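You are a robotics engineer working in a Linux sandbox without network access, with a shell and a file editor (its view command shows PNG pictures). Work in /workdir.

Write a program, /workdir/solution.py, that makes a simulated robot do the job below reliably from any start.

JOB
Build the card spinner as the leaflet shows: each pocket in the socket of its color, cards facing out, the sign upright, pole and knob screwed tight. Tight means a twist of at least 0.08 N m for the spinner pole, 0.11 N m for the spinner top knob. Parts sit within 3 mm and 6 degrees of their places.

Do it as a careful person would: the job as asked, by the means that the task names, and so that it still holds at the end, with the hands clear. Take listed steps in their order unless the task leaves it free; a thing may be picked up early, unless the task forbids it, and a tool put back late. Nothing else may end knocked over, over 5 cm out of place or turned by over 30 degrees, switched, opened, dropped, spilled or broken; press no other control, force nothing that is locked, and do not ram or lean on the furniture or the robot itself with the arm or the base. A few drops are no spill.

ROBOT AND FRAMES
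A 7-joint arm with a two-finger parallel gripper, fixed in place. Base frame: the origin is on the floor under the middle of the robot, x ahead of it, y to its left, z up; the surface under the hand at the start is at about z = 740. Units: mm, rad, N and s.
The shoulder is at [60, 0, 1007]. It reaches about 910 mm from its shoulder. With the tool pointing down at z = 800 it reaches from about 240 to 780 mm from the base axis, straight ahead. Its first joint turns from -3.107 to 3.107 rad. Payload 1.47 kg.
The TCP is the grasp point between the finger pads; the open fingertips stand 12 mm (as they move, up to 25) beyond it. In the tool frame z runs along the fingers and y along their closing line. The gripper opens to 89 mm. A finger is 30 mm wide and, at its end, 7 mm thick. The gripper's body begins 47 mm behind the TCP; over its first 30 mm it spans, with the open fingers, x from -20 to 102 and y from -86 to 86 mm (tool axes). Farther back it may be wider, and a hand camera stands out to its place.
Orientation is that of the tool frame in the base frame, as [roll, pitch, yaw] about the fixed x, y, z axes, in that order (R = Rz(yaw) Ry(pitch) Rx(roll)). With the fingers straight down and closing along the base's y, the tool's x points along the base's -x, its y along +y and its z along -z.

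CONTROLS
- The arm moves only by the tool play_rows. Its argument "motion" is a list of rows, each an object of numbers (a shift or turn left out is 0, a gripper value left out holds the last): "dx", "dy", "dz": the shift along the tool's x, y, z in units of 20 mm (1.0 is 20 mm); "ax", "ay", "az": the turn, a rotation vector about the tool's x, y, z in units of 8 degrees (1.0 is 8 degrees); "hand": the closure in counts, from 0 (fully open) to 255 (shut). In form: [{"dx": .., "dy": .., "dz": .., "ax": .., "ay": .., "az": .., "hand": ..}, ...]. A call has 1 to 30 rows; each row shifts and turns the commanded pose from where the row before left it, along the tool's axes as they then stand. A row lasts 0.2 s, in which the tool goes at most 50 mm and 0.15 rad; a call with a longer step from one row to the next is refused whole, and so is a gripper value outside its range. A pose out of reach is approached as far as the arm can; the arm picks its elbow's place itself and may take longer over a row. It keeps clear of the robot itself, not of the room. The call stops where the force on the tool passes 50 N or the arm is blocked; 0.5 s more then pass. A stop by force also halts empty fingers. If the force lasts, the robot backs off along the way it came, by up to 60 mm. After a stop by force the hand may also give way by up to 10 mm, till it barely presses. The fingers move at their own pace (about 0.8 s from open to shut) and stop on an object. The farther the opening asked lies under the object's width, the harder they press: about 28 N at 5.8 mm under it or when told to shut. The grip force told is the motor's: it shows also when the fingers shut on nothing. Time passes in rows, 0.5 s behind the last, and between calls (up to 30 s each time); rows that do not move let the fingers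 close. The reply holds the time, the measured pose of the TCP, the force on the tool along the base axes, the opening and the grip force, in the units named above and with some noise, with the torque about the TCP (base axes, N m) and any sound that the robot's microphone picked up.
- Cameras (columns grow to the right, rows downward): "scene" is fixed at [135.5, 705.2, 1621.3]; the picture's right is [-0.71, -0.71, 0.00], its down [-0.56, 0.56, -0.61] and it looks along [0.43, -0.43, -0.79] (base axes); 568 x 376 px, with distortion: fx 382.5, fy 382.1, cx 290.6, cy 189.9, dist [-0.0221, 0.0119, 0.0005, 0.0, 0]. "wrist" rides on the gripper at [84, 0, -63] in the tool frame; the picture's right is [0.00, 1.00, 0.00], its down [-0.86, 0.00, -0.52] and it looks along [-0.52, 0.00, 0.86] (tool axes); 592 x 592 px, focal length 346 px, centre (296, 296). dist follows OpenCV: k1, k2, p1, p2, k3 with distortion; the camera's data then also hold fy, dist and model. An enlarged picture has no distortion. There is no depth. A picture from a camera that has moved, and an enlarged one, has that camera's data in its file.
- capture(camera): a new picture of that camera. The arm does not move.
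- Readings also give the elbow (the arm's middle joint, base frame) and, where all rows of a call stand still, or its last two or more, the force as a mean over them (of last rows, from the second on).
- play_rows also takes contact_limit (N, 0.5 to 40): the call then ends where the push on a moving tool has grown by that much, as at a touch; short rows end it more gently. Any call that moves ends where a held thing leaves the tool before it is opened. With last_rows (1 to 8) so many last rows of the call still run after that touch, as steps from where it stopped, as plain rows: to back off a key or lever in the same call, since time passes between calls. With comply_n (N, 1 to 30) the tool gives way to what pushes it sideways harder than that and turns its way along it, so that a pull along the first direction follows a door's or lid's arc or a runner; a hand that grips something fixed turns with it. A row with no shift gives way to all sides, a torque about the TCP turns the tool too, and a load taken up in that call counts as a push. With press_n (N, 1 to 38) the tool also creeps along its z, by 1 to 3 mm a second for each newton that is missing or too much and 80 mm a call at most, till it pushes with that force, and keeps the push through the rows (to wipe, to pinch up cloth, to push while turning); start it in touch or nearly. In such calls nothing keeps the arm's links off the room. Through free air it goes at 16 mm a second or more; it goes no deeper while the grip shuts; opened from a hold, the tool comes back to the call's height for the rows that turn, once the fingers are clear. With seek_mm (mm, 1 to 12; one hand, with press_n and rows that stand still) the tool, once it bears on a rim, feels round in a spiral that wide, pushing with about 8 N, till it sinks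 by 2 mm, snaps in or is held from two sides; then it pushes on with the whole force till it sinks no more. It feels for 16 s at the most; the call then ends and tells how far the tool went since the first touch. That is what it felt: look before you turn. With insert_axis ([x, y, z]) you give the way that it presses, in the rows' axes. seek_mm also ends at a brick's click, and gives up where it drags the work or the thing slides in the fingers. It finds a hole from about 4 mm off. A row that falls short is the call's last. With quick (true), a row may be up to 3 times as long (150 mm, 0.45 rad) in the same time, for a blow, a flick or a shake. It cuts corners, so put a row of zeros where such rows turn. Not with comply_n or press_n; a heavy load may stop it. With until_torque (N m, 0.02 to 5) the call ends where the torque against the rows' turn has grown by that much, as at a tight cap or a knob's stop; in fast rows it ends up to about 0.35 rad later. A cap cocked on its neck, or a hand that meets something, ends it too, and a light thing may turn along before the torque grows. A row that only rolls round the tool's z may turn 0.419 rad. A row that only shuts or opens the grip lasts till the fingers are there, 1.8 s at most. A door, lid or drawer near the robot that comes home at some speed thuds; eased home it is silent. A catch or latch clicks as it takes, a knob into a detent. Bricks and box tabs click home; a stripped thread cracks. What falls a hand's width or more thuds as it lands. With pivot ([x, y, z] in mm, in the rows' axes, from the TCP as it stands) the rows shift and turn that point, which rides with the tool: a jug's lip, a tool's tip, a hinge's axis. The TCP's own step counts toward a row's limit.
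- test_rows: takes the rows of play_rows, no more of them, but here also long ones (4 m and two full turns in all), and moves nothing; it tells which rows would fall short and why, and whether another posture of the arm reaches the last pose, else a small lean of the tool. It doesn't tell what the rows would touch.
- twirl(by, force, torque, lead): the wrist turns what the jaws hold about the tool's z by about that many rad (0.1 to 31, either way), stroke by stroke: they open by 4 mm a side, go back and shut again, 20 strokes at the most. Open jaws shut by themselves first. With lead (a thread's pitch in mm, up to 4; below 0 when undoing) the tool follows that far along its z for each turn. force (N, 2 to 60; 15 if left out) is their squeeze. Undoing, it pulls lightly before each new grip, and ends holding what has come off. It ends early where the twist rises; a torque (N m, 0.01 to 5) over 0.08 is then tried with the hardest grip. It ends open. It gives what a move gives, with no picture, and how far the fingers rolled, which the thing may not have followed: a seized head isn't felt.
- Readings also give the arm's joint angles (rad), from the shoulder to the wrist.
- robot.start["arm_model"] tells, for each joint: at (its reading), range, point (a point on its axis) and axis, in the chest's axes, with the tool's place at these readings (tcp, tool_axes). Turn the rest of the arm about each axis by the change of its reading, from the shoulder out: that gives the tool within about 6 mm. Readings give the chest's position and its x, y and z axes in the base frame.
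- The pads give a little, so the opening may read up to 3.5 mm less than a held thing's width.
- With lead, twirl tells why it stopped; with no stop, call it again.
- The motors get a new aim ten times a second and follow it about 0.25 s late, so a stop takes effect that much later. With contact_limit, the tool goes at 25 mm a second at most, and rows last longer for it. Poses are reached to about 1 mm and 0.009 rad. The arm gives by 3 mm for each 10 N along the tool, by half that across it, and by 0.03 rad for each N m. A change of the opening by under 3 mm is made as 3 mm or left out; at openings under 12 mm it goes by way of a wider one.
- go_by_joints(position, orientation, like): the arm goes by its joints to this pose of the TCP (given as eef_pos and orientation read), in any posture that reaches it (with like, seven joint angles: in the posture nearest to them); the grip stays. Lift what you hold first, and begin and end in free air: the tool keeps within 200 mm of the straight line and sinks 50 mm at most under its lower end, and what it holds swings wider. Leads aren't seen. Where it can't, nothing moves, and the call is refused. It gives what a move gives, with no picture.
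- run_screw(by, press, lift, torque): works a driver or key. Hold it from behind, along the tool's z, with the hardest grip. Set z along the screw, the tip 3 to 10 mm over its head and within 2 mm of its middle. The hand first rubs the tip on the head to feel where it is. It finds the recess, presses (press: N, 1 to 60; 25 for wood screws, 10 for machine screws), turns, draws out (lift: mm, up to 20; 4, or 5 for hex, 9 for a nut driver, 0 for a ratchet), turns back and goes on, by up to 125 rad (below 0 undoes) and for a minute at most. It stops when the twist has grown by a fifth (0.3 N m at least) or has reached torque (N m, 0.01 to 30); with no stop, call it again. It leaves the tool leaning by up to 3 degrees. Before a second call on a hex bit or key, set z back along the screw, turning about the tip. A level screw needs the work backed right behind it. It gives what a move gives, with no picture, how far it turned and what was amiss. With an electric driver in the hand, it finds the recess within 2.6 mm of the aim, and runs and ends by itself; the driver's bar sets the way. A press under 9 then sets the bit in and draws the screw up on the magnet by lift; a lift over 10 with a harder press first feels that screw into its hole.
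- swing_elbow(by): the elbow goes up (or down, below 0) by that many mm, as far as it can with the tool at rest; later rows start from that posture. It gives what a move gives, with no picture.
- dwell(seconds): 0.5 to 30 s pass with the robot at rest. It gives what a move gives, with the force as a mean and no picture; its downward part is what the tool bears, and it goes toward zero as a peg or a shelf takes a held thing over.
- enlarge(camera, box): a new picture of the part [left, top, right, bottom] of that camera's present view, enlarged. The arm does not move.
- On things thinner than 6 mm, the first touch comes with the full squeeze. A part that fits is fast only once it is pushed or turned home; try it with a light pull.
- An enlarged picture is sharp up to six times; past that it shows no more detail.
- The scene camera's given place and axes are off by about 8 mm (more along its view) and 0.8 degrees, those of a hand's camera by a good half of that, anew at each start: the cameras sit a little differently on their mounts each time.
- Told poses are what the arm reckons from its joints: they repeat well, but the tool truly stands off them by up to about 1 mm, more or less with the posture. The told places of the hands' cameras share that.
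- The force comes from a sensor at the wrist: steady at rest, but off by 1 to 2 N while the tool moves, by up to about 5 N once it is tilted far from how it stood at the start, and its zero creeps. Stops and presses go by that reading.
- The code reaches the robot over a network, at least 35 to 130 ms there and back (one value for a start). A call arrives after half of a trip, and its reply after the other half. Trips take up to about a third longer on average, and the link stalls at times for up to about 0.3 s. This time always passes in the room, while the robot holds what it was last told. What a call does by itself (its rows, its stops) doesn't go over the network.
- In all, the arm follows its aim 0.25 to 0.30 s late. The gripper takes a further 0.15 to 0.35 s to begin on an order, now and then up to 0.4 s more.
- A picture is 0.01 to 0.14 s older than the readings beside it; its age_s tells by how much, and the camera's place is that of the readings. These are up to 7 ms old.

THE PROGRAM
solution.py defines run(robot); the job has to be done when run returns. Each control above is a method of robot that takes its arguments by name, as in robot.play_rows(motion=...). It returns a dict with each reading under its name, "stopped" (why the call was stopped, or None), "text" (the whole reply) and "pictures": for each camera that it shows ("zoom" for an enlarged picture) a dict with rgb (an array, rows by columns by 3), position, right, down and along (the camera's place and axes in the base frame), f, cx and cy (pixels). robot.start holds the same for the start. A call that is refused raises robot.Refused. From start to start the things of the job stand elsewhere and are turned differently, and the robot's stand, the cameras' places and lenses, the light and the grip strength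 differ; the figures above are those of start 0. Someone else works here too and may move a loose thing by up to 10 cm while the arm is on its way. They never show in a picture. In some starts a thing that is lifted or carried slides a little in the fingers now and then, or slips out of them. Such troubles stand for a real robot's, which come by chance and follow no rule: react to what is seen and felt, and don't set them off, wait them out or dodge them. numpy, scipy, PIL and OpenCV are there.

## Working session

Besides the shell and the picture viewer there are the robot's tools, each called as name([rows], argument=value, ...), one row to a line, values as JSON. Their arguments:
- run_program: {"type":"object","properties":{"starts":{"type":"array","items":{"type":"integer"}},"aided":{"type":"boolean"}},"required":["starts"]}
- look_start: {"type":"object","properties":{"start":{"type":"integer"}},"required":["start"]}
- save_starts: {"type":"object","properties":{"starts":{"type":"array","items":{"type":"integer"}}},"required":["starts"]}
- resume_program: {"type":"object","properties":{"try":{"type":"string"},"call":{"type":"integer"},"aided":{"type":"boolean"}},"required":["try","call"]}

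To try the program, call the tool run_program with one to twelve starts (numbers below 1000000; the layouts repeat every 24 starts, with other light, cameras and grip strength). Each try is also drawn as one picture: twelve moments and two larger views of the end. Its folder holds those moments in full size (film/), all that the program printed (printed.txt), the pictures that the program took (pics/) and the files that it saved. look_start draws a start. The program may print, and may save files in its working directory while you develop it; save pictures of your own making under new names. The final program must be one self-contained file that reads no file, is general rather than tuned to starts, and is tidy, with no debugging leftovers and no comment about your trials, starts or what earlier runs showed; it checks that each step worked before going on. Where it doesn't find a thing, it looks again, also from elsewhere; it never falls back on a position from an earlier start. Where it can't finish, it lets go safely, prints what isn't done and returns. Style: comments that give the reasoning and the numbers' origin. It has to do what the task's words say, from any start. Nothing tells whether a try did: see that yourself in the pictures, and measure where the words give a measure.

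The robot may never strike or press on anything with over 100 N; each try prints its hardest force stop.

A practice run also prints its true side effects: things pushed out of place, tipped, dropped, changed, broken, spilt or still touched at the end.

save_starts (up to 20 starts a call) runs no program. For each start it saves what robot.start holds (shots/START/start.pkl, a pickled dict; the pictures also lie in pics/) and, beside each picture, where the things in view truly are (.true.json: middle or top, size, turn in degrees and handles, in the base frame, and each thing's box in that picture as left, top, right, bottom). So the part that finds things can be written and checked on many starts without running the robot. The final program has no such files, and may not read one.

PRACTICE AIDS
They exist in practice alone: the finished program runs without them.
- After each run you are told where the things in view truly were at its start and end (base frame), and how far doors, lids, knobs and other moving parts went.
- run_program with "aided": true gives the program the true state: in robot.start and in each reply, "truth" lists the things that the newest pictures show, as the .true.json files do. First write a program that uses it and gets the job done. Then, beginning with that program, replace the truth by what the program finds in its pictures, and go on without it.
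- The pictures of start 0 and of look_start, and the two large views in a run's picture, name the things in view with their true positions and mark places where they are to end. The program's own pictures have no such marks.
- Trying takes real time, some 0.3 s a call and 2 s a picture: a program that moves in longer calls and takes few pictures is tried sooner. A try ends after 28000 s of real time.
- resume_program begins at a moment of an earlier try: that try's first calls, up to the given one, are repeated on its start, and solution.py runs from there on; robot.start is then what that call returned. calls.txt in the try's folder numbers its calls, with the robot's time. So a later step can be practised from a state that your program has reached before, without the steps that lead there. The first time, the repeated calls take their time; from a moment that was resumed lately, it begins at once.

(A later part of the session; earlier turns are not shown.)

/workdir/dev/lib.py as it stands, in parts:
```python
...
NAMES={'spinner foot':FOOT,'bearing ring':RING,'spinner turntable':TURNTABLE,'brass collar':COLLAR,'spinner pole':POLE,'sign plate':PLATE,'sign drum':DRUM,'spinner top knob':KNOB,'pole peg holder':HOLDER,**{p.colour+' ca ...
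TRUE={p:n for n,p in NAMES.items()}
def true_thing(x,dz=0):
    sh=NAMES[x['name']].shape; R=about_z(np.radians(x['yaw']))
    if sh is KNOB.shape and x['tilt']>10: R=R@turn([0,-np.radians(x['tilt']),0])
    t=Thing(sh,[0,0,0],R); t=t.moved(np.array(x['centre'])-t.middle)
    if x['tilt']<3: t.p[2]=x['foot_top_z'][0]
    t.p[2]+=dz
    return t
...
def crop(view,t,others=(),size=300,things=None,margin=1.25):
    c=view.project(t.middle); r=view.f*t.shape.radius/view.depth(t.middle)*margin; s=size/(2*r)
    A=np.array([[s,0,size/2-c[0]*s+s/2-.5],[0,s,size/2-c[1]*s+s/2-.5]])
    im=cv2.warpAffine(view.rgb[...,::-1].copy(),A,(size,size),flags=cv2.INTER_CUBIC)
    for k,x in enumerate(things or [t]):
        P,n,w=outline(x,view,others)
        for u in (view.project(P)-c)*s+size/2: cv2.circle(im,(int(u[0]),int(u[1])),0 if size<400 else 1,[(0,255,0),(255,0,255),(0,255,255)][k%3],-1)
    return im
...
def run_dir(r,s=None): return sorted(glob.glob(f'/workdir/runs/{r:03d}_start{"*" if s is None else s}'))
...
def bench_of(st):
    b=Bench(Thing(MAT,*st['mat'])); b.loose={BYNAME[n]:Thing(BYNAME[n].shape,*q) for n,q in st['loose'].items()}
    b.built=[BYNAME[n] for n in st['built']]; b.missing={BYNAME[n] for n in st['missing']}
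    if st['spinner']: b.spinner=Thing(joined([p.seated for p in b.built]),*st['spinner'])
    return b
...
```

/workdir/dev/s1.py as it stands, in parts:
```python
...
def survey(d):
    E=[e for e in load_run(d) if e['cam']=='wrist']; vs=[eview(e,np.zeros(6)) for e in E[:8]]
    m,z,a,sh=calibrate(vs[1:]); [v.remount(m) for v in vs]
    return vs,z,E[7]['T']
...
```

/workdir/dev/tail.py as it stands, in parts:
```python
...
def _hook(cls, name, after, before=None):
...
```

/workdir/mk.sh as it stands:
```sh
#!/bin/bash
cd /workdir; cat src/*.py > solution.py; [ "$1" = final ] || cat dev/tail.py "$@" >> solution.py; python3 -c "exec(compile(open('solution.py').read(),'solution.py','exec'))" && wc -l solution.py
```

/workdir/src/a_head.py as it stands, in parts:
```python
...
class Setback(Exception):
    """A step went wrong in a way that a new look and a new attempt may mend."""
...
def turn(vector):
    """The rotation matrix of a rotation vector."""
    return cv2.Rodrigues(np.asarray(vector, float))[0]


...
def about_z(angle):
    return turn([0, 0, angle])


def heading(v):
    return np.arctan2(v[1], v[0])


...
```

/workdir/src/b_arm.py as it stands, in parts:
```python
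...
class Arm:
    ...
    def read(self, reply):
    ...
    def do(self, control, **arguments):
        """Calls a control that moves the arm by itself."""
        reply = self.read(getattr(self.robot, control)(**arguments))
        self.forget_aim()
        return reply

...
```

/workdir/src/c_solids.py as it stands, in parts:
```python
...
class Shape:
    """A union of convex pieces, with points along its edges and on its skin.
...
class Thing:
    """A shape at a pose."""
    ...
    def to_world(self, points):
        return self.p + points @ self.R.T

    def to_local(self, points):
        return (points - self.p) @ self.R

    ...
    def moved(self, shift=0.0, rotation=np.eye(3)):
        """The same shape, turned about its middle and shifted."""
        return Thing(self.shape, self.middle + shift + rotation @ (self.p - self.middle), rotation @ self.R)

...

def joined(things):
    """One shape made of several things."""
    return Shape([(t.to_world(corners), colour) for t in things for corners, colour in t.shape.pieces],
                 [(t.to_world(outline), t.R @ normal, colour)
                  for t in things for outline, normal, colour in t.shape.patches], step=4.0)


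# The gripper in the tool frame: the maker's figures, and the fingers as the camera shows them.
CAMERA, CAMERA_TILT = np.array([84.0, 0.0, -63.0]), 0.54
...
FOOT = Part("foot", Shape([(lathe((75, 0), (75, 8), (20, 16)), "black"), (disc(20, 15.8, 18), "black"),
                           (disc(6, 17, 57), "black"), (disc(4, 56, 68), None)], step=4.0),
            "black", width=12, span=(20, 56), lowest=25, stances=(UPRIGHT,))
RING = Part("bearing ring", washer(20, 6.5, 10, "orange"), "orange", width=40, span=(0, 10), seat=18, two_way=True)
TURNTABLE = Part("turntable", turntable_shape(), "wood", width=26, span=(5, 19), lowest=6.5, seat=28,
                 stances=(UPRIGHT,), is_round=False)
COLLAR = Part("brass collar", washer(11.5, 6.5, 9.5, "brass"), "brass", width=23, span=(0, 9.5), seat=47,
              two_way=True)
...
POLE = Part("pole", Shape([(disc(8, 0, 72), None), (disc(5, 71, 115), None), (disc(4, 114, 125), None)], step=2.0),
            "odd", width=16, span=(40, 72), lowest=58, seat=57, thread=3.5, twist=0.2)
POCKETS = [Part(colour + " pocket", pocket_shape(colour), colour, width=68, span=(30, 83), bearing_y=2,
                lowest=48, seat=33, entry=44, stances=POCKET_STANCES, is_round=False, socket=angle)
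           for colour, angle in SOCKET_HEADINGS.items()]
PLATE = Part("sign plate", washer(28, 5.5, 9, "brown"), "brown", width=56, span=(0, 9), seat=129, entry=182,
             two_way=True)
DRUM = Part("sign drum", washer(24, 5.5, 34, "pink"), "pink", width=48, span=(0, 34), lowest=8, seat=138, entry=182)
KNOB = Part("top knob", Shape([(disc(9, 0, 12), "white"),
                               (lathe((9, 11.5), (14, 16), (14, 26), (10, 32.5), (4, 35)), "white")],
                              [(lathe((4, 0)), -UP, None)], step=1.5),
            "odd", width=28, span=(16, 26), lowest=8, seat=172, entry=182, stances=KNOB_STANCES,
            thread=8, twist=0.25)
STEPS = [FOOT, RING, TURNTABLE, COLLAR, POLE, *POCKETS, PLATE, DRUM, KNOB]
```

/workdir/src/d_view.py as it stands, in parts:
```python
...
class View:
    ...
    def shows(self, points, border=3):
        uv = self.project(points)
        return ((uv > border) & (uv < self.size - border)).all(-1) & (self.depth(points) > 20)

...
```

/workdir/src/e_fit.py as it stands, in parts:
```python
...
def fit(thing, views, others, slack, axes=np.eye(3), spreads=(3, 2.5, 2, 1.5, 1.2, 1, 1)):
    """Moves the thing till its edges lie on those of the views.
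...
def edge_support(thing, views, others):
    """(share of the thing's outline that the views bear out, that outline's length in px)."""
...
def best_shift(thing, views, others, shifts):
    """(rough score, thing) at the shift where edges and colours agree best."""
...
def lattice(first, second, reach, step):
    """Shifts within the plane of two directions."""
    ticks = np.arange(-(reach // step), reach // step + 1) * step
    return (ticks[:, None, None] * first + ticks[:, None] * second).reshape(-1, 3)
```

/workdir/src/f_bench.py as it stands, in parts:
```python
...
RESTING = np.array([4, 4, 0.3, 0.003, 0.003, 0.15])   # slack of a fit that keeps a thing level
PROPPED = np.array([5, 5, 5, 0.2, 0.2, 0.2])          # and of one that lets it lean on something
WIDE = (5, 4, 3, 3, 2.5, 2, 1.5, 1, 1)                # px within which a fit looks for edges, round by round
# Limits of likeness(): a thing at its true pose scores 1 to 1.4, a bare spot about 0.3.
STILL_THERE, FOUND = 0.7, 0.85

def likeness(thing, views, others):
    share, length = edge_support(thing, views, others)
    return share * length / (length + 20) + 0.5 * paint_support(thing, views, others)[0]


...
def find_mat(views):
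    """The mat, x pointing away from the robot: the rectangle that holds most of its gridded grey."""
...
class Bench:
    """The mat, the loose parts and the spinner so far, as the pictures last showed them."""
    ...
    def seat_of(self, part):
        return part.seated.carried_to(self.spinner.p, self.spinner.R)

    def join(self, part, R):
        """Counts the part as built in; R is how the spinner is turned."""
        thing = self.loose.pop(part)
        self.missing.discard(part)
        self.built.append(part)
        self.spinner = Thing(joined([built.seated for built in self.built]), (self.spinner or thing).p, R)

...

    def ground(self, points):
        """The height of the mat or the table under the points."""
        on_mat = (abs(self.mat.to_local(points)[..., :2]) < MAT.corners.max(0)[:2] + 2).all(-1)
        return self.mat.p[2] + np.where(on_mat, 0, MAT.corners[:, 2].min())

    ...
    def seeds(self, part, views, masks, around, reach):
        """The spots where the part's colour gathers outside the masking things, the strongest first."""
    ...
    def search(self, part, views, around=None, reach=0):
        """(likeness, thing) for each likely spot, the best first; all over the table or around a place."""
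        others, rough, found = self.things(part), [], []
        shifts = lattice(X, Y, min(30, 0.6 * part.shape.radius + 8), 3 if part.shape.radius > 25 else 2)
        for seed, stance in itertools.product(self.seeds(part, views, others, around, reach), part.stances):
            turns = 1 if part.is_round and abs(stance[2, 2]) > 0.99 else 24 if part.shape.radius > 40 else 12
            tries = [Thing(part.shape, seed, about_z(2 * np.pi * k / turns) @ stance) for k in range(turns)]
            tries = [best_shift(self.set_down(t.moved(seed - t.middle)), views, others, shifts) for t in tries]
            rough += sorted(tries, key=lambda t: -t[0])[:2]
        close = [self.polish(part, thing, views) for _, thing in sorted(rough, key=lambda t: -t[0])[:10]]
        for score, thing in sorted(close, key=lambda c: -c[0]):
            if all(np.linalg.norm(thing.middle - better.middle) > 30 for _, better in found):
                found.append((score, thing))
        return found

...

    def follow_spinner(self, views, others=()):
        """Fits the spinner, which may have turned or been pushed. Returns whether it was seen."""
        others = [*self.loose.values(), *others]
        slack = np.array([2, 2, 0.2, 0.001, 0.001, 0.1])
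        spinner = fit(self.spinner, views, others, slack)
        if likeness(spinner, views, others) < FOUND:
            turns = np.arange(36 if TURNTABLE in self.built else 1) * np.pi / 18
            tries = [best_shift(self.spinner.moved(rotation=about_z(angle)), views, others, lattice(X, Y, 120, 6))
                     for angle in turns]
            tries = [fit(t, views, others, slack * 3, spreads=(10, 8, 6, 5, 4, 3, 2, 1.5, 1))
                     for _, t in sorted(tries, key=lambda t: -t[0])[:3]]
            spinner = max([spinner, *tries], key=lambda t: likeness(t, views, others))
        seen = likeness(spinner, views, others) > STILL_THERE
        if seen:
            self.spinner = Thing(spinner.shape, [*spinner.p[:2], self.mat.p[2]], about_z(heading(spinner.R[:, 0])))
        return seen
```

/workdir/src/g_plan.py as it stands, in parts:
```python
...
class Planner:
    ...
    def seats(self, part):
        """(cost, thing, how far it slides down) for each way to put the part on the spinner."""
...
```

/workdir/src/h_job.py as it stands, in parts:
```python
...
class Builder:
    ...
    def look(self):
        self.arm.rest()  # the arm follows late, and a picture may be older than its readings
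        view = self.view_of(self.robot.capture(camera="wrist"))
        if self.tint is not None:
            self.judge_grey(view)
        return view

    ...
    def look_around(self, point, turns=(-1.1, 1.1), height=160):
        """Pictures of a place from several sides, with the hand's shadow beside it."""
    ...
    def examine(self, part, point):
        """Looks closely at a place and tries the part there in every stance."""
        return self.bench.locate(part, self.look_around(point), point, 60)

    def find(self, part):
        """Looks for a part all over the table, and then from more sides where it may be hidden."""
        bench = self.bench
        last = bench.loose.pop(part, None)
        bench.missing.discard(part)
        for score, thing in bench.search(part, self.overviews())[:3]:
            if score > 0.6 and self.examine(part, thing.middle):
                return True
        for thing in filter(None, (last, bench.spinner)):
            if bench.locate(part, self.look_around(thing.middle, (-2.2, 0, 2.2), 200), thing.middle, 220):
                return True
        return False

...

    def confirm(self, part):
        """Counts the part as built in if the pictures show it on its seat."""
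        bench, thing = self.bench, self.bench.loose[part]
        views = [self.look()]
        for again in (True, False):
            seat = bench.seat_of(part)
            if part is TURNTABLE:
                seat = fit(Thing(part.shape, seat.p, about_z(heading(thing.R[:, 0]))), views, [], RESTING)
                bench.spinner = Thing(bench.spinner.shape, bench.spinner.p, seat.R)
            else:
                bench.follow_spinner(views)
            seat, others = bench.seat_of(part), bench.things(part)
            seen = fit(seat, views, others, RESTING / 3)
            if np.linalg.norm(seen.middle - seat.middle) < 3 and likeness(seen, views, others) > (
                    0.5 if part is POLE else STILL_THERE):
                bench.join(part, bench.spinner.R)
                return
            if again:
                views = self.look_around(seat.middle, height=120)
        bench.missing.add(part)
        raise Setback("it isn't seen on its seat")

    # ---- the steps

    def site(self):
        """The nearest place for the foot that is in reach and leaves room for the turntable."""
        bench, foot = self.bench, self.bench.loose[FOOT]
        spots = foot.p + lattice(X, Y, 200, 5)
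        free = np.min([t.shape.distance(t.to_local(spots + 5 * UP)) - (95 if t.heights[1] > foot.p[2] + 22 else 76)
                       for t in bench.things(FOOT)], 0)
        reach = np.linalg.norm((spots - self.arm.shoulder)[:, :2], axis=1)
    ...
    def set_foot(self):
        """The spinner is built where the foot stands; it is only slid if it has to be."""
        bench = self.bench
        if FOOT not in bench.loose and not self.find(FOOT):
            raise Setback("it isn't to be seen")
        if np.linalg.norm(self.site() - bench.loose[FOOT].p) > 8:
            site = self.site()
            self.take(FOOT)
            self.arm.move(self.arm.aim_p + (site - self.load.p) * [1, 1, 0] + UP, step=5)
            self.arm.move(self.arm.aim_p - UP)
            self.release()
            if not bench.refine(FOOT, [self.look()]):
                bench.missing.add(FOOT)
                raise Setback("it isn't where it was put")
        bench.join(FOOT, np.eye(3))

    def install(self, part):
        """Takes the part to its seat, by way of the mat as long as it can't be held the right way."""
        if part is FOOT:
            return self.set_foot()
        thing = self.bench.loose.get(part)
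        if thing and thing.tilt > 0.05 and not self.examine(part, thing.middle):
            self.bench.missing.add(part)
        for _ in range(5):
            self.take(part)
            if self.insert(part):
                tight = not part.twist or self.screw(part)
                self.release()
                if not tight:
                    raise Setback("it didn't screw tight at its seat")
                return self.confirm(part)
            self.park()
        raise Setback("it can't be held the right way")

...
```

```bash
cd /workdir && cat > dev/s2.py <<'EOF'
from s1 import *
ims=[]
for r,s,part in ((11,30,DRUM),(11,35,DRUM),(11,28,KNOB),(11,45,KNOB)):
    vs,z,T=survey(run_dir(r,s)[0]); wide=vs[1:4]
    m0=find_mat(wide); m0.p[2]=z
    mat=fit(m0, wide, [], np.array([15, 15, 0.01, 1e-5, 1e-5, 0.003]), spreads=(10, 8, 6, 4, 3, 2, 1.5))
    b=Bench(mat); b.loose={NAMES[n]:true_thing(x,z-749) for n,x in T.items() if n in NAMES and NAMES[n] is not part}
    t=b.search(part,wide)[0][1]; x=T[TRUE[part]]; print(s,x,mat.to_local(np.array(x['centre'])),np.degrees(t.tilt),t.R[:,2])
    row=[crop(v,t,size=240,margin=1.8) if v.shows(t.middle) else np.zeros((240,240,3),np.uint8) for v in vs[:4]]
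    ims.append(np.hstack(row))
cv2.imwrite('tmp/a.png',np.vstack(ims))
EOF
python3 dev/s2.py
```

```text
30 {'name': 'sign drum', 'centre': [409.0, -218.0, 764.0], 'size': [48.0, 48.0, 34.0], 'yaw': 156.0, 'tilt': 20, 'foot_top_z': [737.0, 790.0]} [-163.47 -408.45   13.9 ] 92.38891229783869 [ 0.48  0.88 -0.04]
35 {'name': 'sign drum', 'centre': [542.0, -190.0, 763.0], 'size': [48.0, 48.0, 34.0], 'yaw': -150.0, 'tilt': 18, 'foot_top_z': [737.0, 789.0]} [  15.93 -411.18   13.35] 90.00098224025852 [ 0.38 -0.93 -0.  ]
28 {'name': 'spinner top knob', 'centre': [525.0, -111.0, 756.0], 'size': [28.0, 28.0, 35.0], 'yaw': -102.0, 'tilt': 134, 'foot_top_z': [731.0, 780.0]} [ -46.27 -421.56    6.86] 125.00142527242848 [-0.01 -0.82 -0.57]
45 {'name': 'spinner top knob', 'centre': [652.0, -207.0, 763.0], 'size': [28.0, 28.0, 35.0], 'yaw': -148.0, 'tilt': 90, 'foot_top_z': [747.0, 779.0]} [  38.19 -365.56   13.1 ] 89.99983966054326 [-0.51  0.86  0.  ]
```

View /workdir/tmp/a.png

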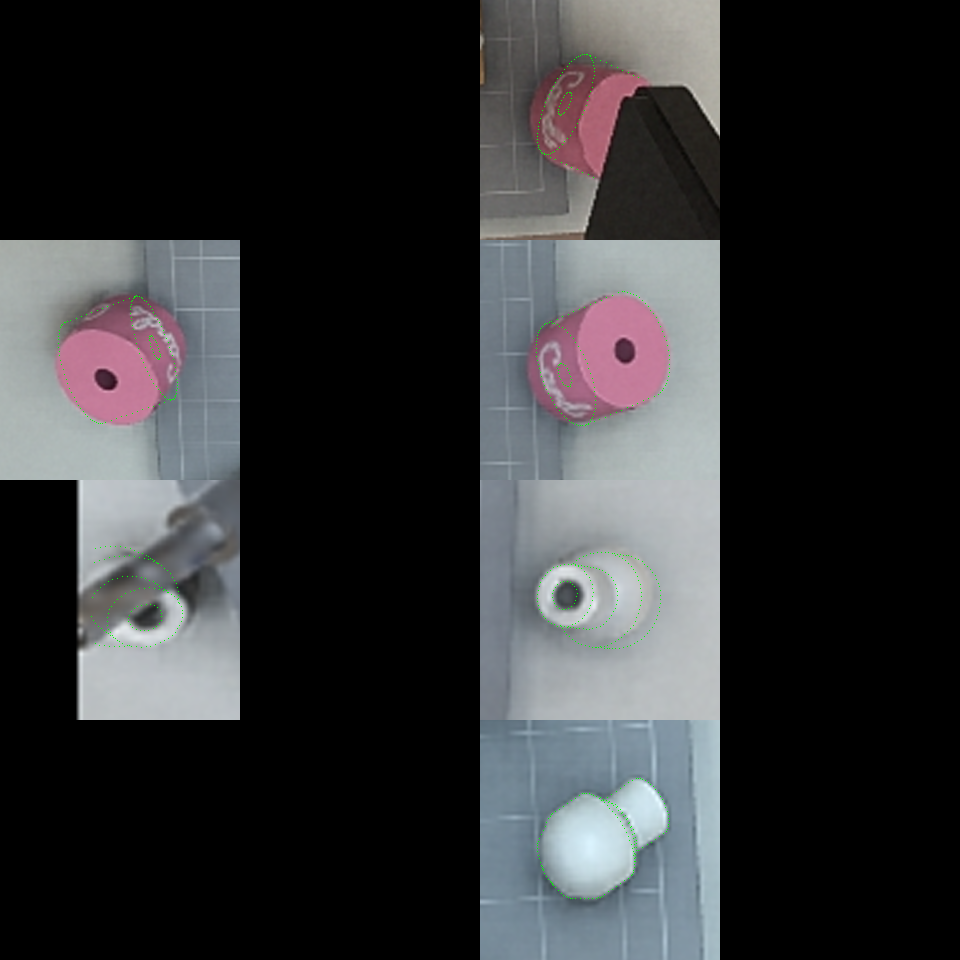

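```bash
cd /workdir && cat > dev/ed.py <<'EOF'
def sub(f,a,b,n=1):
    f='/workdir/src/'+f; s=open(f).read(); assert s.count(a)>=1,(f,a); open(f,'w').write(s.replace(a,b,n))
def between(f,a,b,new):
    f='/workdir/src/'+f; s=open(f).read(); i=s.index(a); j=s.index(b,i+1) if b else len(s); open(f,'w').write(s[:i]+new+s[j:])
EOF
cd dev && python3 - <<'EOF'
from ed import *
sub('f_bench.py','''        for seed, stance in itertools.product(self.seeds(part, views, others, around, reach), part.stances):
''','''        stances = part.stances + (LEANING,) * (part.is_round and around is not None and len(views) > 1)
        for seed, stance in itertools.product(self.seeds(part, views, others, around, reach), stances):
''')
sub('f_bench.py','''WIDE = (''','''LEANING = turn([0, 0.33, 0])                          # a first guess for a part astride the mat's edge
WIDE = (''')
between('f_bench.py','    def join(','    def ground(','''    def join(self, part):
        """Counts the part as built in. The turntable sets how the spinner is turned."""
        thing = self.loose.pop(part)
        self.missing.discard(part)
        self.built.append(part)
        R = about_z(heading(thing.R[:, 0])) if part in (FOOT, TURNTABLE) else self.spinner.R
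        self.spinner = Thing(assembly(*self.built), (self.spinner or thing).p, R)

    def strike_off(self, part):
        """The part is not on its seat after all."""
        self.loose[part] = self.seat_of(part)
        self.missing.add(part)
        self.built.remove(part)
        self.spinner = Thing(assembly(*self.built), self.spinner.p, self.spinner.R)

    def things(self, but=None):
        return ([thing for part, thing in self.loose.items() if part is not but]
                + [self.seat_of(part) for part in self.built if part is not but])

    def is_plain(self, part):
        """Whether a loose part stands upright and wholly on the mat, so that a view from above will do."""
        thing = self.loose[part]
        return thing.tilt < 0.05 and self.ground(thing.to_world(thing.shape.corners)).min() == self.mat.p[2]

''')
between('f_bench.py','    def follow_spinner(',None,'''    def follow_spinner(self, views):
        """Fits the spinner, which may have turned or been pushed. Returns whether it was seen."""
        others = list(self.loose.values())
        slack = np.array([2, 2, 0.2, 0.001, 0.001, 0.1])
        spinner = fit(self.spinner, views, others, slack)
        if likeness(spinner, views, others) < SURE:
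            turns = np.arange(36 if TURNTABLE in self.built else 1) * np.pi / 18
            tries = [best_shift(self.spinner.moved(rotation=about_z(angle)), views, others, lattice(X, Y, 120, 6))
                     for angle in turns]
            tries = [fit(t, views, others, slack * 3, spreads=(10, 8, 6, *WIDE))
                     for _, t in sorted(tries, key=lambda t: -t[0])[:3]]
            best = max(tries, key=lambda t: likeness(t, views, others))
            if likeness(best, views, others) > likeness(spinner, views, others) + 0.03:
                spinner = best
        seen = likeness(spinner, views, others) > STILL_THERE
        if seen:
            self.spinner = Thing(spinner.shape, [*spinner.p[:2], self.mat.p[2]], about_z(heading(spinner.R[:, 0])))
        return seen

    def is_seated(self, part, views):
        """Whether the views show a built part within the job's 3 mm of its seat."""
        seat, others = self.seat_of(part), self.things(part)
        seen = fit(seat, views, others, RESTING / 3)
        return (np.linalg.norm(seen.middle - seat.middle) < 3
                and likeness(seen, views, others) > (0.5 if part is POLE else STILL_THERE))
''')
sub('f_bench.py','STILL_THERE, FOUND = 0.7, 0.85','STILL_THERE, FOUND, SURE = 0.7, 0.85, 1.05')
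between('c_solids.py','def joined(','# The gripper in','')
sub('c_solids.py','''STEPS = [FOOT, RING, TURNTABLE, COLLAR, POLE, *POCKETS, PLATE, DRUM, KNOB]
''','''STEPS = [FOOT, RING, TURNTABLE, COLLAR, POLE, *POCKETS, PLATE, DRUM, KNOB]


@functools.lru_cache(None)
def assembly(*parts):
    """One shape made of the parts on their seats."""
    things = [part.seated for part in parts]
    return Shape([(t.to_world(corners), colour) for t in things for corners, colour in t.shape.pieces],
                 [(t.to_world(outline), t.R @ normal, colour)
                  for t in things for outline, normal, colour in t.shape.patches], step=4.0)
''')
between('h_job.py','    def confirm(','    # ---- the steps','''    def confirm(self, part):
        """Counts the part as built in if the pictures show it on its seat."""
        bench = self.bench
        bench.join(part)
        for pictures in (lambda: [self.look()], lambda: self.look_around(bench.seat_of(part).middle, height=120)):
            views = pictures()
            if bench.follow_spinner(views) and bench.is_seated(part, views):
                return
        bench.strike_off(part)
        raise Setback("it isn't seen on its seat")

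''')
sub('h_job.py','bench.join(FOOT, np.eye(3))','bench.join(FOOT)')
sub('h_job.py','''        thing = self.bench.loose.get(part)
        if thing and thing.tilt > 0.05 and not self.examine(part, thing.middle):
            self.bench.missing.add(part)
''','''        bench = self.bench
        if part in bench.loose and not bench.is_plain(part) and not self.examine(part, bench.loose[part].middle):
            bench.missing.add(part)
''')
EOF
cd /workdir && sed -i 's/joined(\[p.seated for p in b.built\])/assembly(*b.built)/' dev/lib.py && cat >> dev/tail.py <<'EOF'
def _seated(s, r, pre, p, v):
    seen = fit(s.seat_of(p), v, s.things(p), RESTING / 3)
    print('  seated', r, '%.2f' % likeness(seen, v, s.things(p)), 'len %.0f' % edge_support(seen, v, s.things(p))[1], 'off', seen.middle - s.seat_of(p).middle)
_hook(Bench, 'is_seated', _seated)
EOF
./mk.sh
```

```text
1755 solution.py
```

run_program(starts=[48,50,69,54], aided=true)

```text
start 48: the program ran to its end; ended at 1671 s after 1147 calls; force stops 0; side effects: none; picture: runs/013_start48/film.png
truly, at the start (base frame, mm): spinner foot middle [612.0, 297.0, 783.0], turned -16.0 degrees; bearing ring middle [467.0, 129.0, 754.0], turned 180.0 degrees; spinner turntable middle [644.0, 594.0, 758.0], turned 9.0 degrees; brass collar middle [572.0, 421.0, 754.0], turned -29.0 degrees; red card pocket middle [672.0, 84.0, 791.0], turned -89.0 degrees; yellow card pocket middle [561.0, 137.0, 791.0], turned -89.0 degrees; green card pocket middle [675.0, -31.0, 791.0], turned -89.0 degrees; blue card pocket middle [563.0, 22.0, 791.0], turned -89.0 degrees; sign plate middle [422.0, 561.0, 753.0], turned -75.0 degrees; sign drum middle [448.0, 319.0, 766.0], turned 66.0 degrees; spinner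 pole middle [470.0, -40.0, 824.0], turned -89.0 degrees; spinner top knob middle [596.0, -105.0, 763.0], turned -18.0 degrees; pole peg holder middle [470.0, -40.0, 760.0], turned -89.0 degrees
truly, at the end (base frame, mm): spinner foot middle [611.0, 298.0, 783.0], turned -16.0 degrees; spinner turntable middle [611.0, 298.0, 786.0], turned -26.0 degrees; red card pocket middle [586.0, 249.0, 824.0], turned -26.0 degrees; yellow card pocket middle [659.0, 274.0, 824.0], turned 64.0 degrees; green card pocket middle [634.0, 346.0, 824.0], turned 153.0 degrees; blue card pocket middle [562.0, 321.0, 824.0], turned -116.0 degrees; sign plate middle [611.0, 297.0, 882.0], turned -78.0 degrees; sign drum middle [611.0, 297.0, 904.0], turned 62.0 degrees; spinner pole middle [611.0, 298.0, 869.0], turned -81.0 degrees; spinner top knob middle [611.0, 298.0, 939.0], turned -61.0 degrees; grey project mat middle [573.0, 287.0, 744.0], turned -89.0 degrees; card spinner leaflet middle [917.0, 255.0, 873.0], turned -91.0 degrees
search foot 3 views ['1.23', '0.42', '0.33'] err [-2.5 -1.2  0.1] tilt 0/0 #37 t58
turntable: the fingers didn't close on it
turntable: it slipped out of the fingers
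top knob: there is no place to put it down
The spinner is built.
calls 1148 real 1776 cpu 123

start 50: the program ran to its end; ended at 1181 s after 727 calls; force stops 0; side effects: none; picture: runs/013_start50/film.png
truly, at the start (base frame, mm): spinner foot middle [362.0, 349.0, 783.0], turned 138.0 degrees; bearing ring middle [117.0, 452.0, 754.0], turned -137.0 degrees; spinner turntable middle [264.0, 630.0, 758.0], turned 158.0 degrees; brass collar middle [42.0, 576.0, 754.0], turned 139.0 degrees; red card pocket middle [572.0, 307.0, 791.0], turned -44.0 degrees; yellow card pocket middle [456.0, 266.0, 791.0], turned -44.0 degrees; green card pocket middle [655.0, 227.0, 791.0], turned -44.0 degrees; blue card pocket middle [539.0, 186.0, 791.0], turned -44.0 degrees; sign plate middle [187.0, 287.0, 753.0], turned 58.0 degrees; sign drum middle [558.0, 422.0, 766.0], turned -129.0 degrees; spinner pole middle [516.0, 76.0, 824.0], turned -44.0 degrees; spinner top knob middle [443.0, 53.0, 763.0], turned 54.0 degrees; pole peg holder middle [516.0, 76.0, 760.0], turned -44.0 degrees; grey project mat middle [359.0, 381.0, 744.0], turned -44.0 degrees
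truly, at the end (base frame, mm): spinner foot middle [361.0, 349.0, 783.0], turned 138.0 degrees; spinner turntable middle [362.0, 349.0, 786.0], turned -178.0 degrees; red card pocket middle [359.0, 404.0, 824.0], turned -178.0 degrees; yellow card pocket middle [307.0, 347.0, 824.0], turned -88.0 degrees; green card pocket middle [364.0, 295.0, 824.0], turned 1.0 degrees; blue card pocket middle [416.0, 351.0, 824.0], turned 92.0 degrees; sign plate middle [361.0, 349.0, 882.0], turned 33.0 degrees; sign drum middle [361.0, 349.0, 904.0], turned -150.0 degrees; spinner pole middle [361.0, 349.0, 869.0], turned -41.0 degrees; spinner top knob middle [361.0, 349.0, 939.0], turned -13.0 degrees; grey project mat middle [359.0, 381.0, 744.0], turned -44.0 degrees
search foot 3 views ['1.27', '0.50', '0.42'] err [-1.1 -0.5  0.1] tilt 0/0 #37 t52
green pocket: it slipped out of the fingers
top knob: the arm stopped on its way: out of reach
The spinner is built.
calls 728 real 1248 cpu 89

start 69: the program ran to its end; ended at 2015 s after 1638 calls; force stops 0; side effects: none; picture: runs/013_start69/film.png
truly, at the start (base frame, mm): spinner foot middle [749.0, 165.0, 783.0], turned -84.0 degrees; bearing ring middle [449.0, 224.0, 754.0], turned -168.0 degrees; spinner turntable middle [705.0, 382.0, 758.0], turned 115.0 degrees; red card pocket middle [709.0, -46.0, 791.0], turned -90.0 degrees; yellow card pocket middle [599.0, 8.0, 791.0], turned -90.0 degrees; green card pocket middle [710.0, -161.0, 791.0], turned -90.0 degrees; blue card pocket middle [600.0, -107.0, 791.0], turned -90.0 degrees; sign plate middle [529.0, 181.0, 753.0], turned 58.0 degrees; sign drum middle [674.0, 31.0, 766.0], turned 178.0 degrees; spinner pole middle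 [505.0, -168.0, 824.0], turned -90.0 degrees; spinner top knob middle [652.0, -207.0, 763.0], turned -148.0 degrees; grey project mat middle [612.0, 158.0, 744.0], turned -90.0 degrees; pole peg holder middle [505.0, -168.0, 760.0], turned -90.0 degrees
truly, at the end (base frame, mm): spinner foot middle [718.0, 151.0, 783.0], turned -85.0 degrees; spinner turntable middle [718.0, 151.0, 786.0], turned 62.0 degrees; brass collar middle [719.0, 151.0, 801.0], turned -175.0 degrees; red card pocket middle [709.0, -46.0, 791.0], turned -90.0 degrees; yellow card pocket middle [462.0, 379.0, 758.0], turned 135.0 degrees; green card pocket middle [710.0, -161.0, 791.0], turned -90.0 degrees; blue card pocket middle [600.0, -107.0, 791.0], turned -90.0 degrees; sign plate middle [529.0, 181.0, 753.0], turned 58.0 degrees; sign drum middle [674.0, 31.0, 766.0], turned 178.0 degrees; spinner pole middle [718.0, 151.0, 869.0], turned -87.0 degrees; spinner top knob middle [652.0, -207.0, 763.0], turned -148.0 degrees; grey project mat middle [612.0, 158.0, 744.0], turned -90.0 degrees
search foot 3 views ['1.28', '0.56', '0.47'] err [ 1.  -0.6  0.1] tilt 0/0 #37 t55
brass collar: it doesn't go in
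yellow pocket: it can't be held the right way
yellow pocket: it can't be held the right way
yellow pocket: it can't be held the right way
yellow pocket: it can't be held the right way
yellow pocket: it slipped out of the fingers
yellow pocket: it slipped out of the fingers
Not done: yellow pocket, green pocket, blue pocket, red pocket, sign plate, sign drum, top knob
calls 1639 real 1848 cpu 124

start 54: the program ran to its end; ended at 1553 s after 995 calls; force stops 0; side effects: none; picture: runs/013_start54/film.png
truly, at the start (base frame, mm): spinner foot middle [598.0, 170.0, 783.0], turned 88.0 degrees; bearing ring middle [379.0, 300.0, 754.0], turned 117.0 degrees; spinner turntable middle [620.0, 497.0, 758.0], turned 173.0 degrees; brass collar middle [414.0, 207.0, 754.0], turned 0.0 degrees; red card pocket middle [670.0, -18.0, 791.0], turned -91.0 degrees; yellow card pocket middle [561.0, 39.0, 791.0], turned -91.0 degrees; green card pocket middle [669.0, -133.0, 791.0], turned -91.0 degrees; blue card pocket middle [560.0, -76.0, 791.0], turned -91.0 degrees; sign plate middle [468.0, 388.0, 753.0], turned 148.0 degrees; sign drum middle [409.0, -218.0, 764.0], turned 156.0 degrees; spinner pole middle [464.0, -135.0, 824.0], turned -91.0 degrees; spinner top knob middle [709.0, 55.0, 763.0], turned 147.0 degrees; pole peg holder middle [464.0, -135.0, 760.0], turned -91.0 degrees
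truly, at the end (base frame, mm): spinner turntable middle [599.0, 170.0, 786.0], turned 150.0 degrees; red card pocket middle [626.0, 217.0, 824.0], turned 150.0 degrees; yellow card pocket middle [552.0, 197.0, 824.0], turned -120.0 degrees; green card pocket middle [571.0, 123.0, 824.0], turned -30.0 degrees; blue card pocket middle [646.0, 142.0, 824.0], turned 60.0 degrees; sign plate middle [599.0, 170.0, 882.0], turned 139.0 degrees; sign drum middle [599.0, 170.0, 904.0], turned -169.0 degrees; spinner top knob middle [599.0, 170.0, 939.0], turned 94.0 degrees; grey project mat middle [579.0, 188.0, 744.0], turned -91.0 degrees; card spinner leaflet middle [931.0, 173.0, 873.0], turned -91.0 degrees
search foot 3 views ['1.28', '0.46', '0.41'] err [0.  0.1 0.1] tilt 0/0 #37 t57
brass collar: it doesn't go in
The spinner is built.
calls 996 real 1634 cpu 100
```

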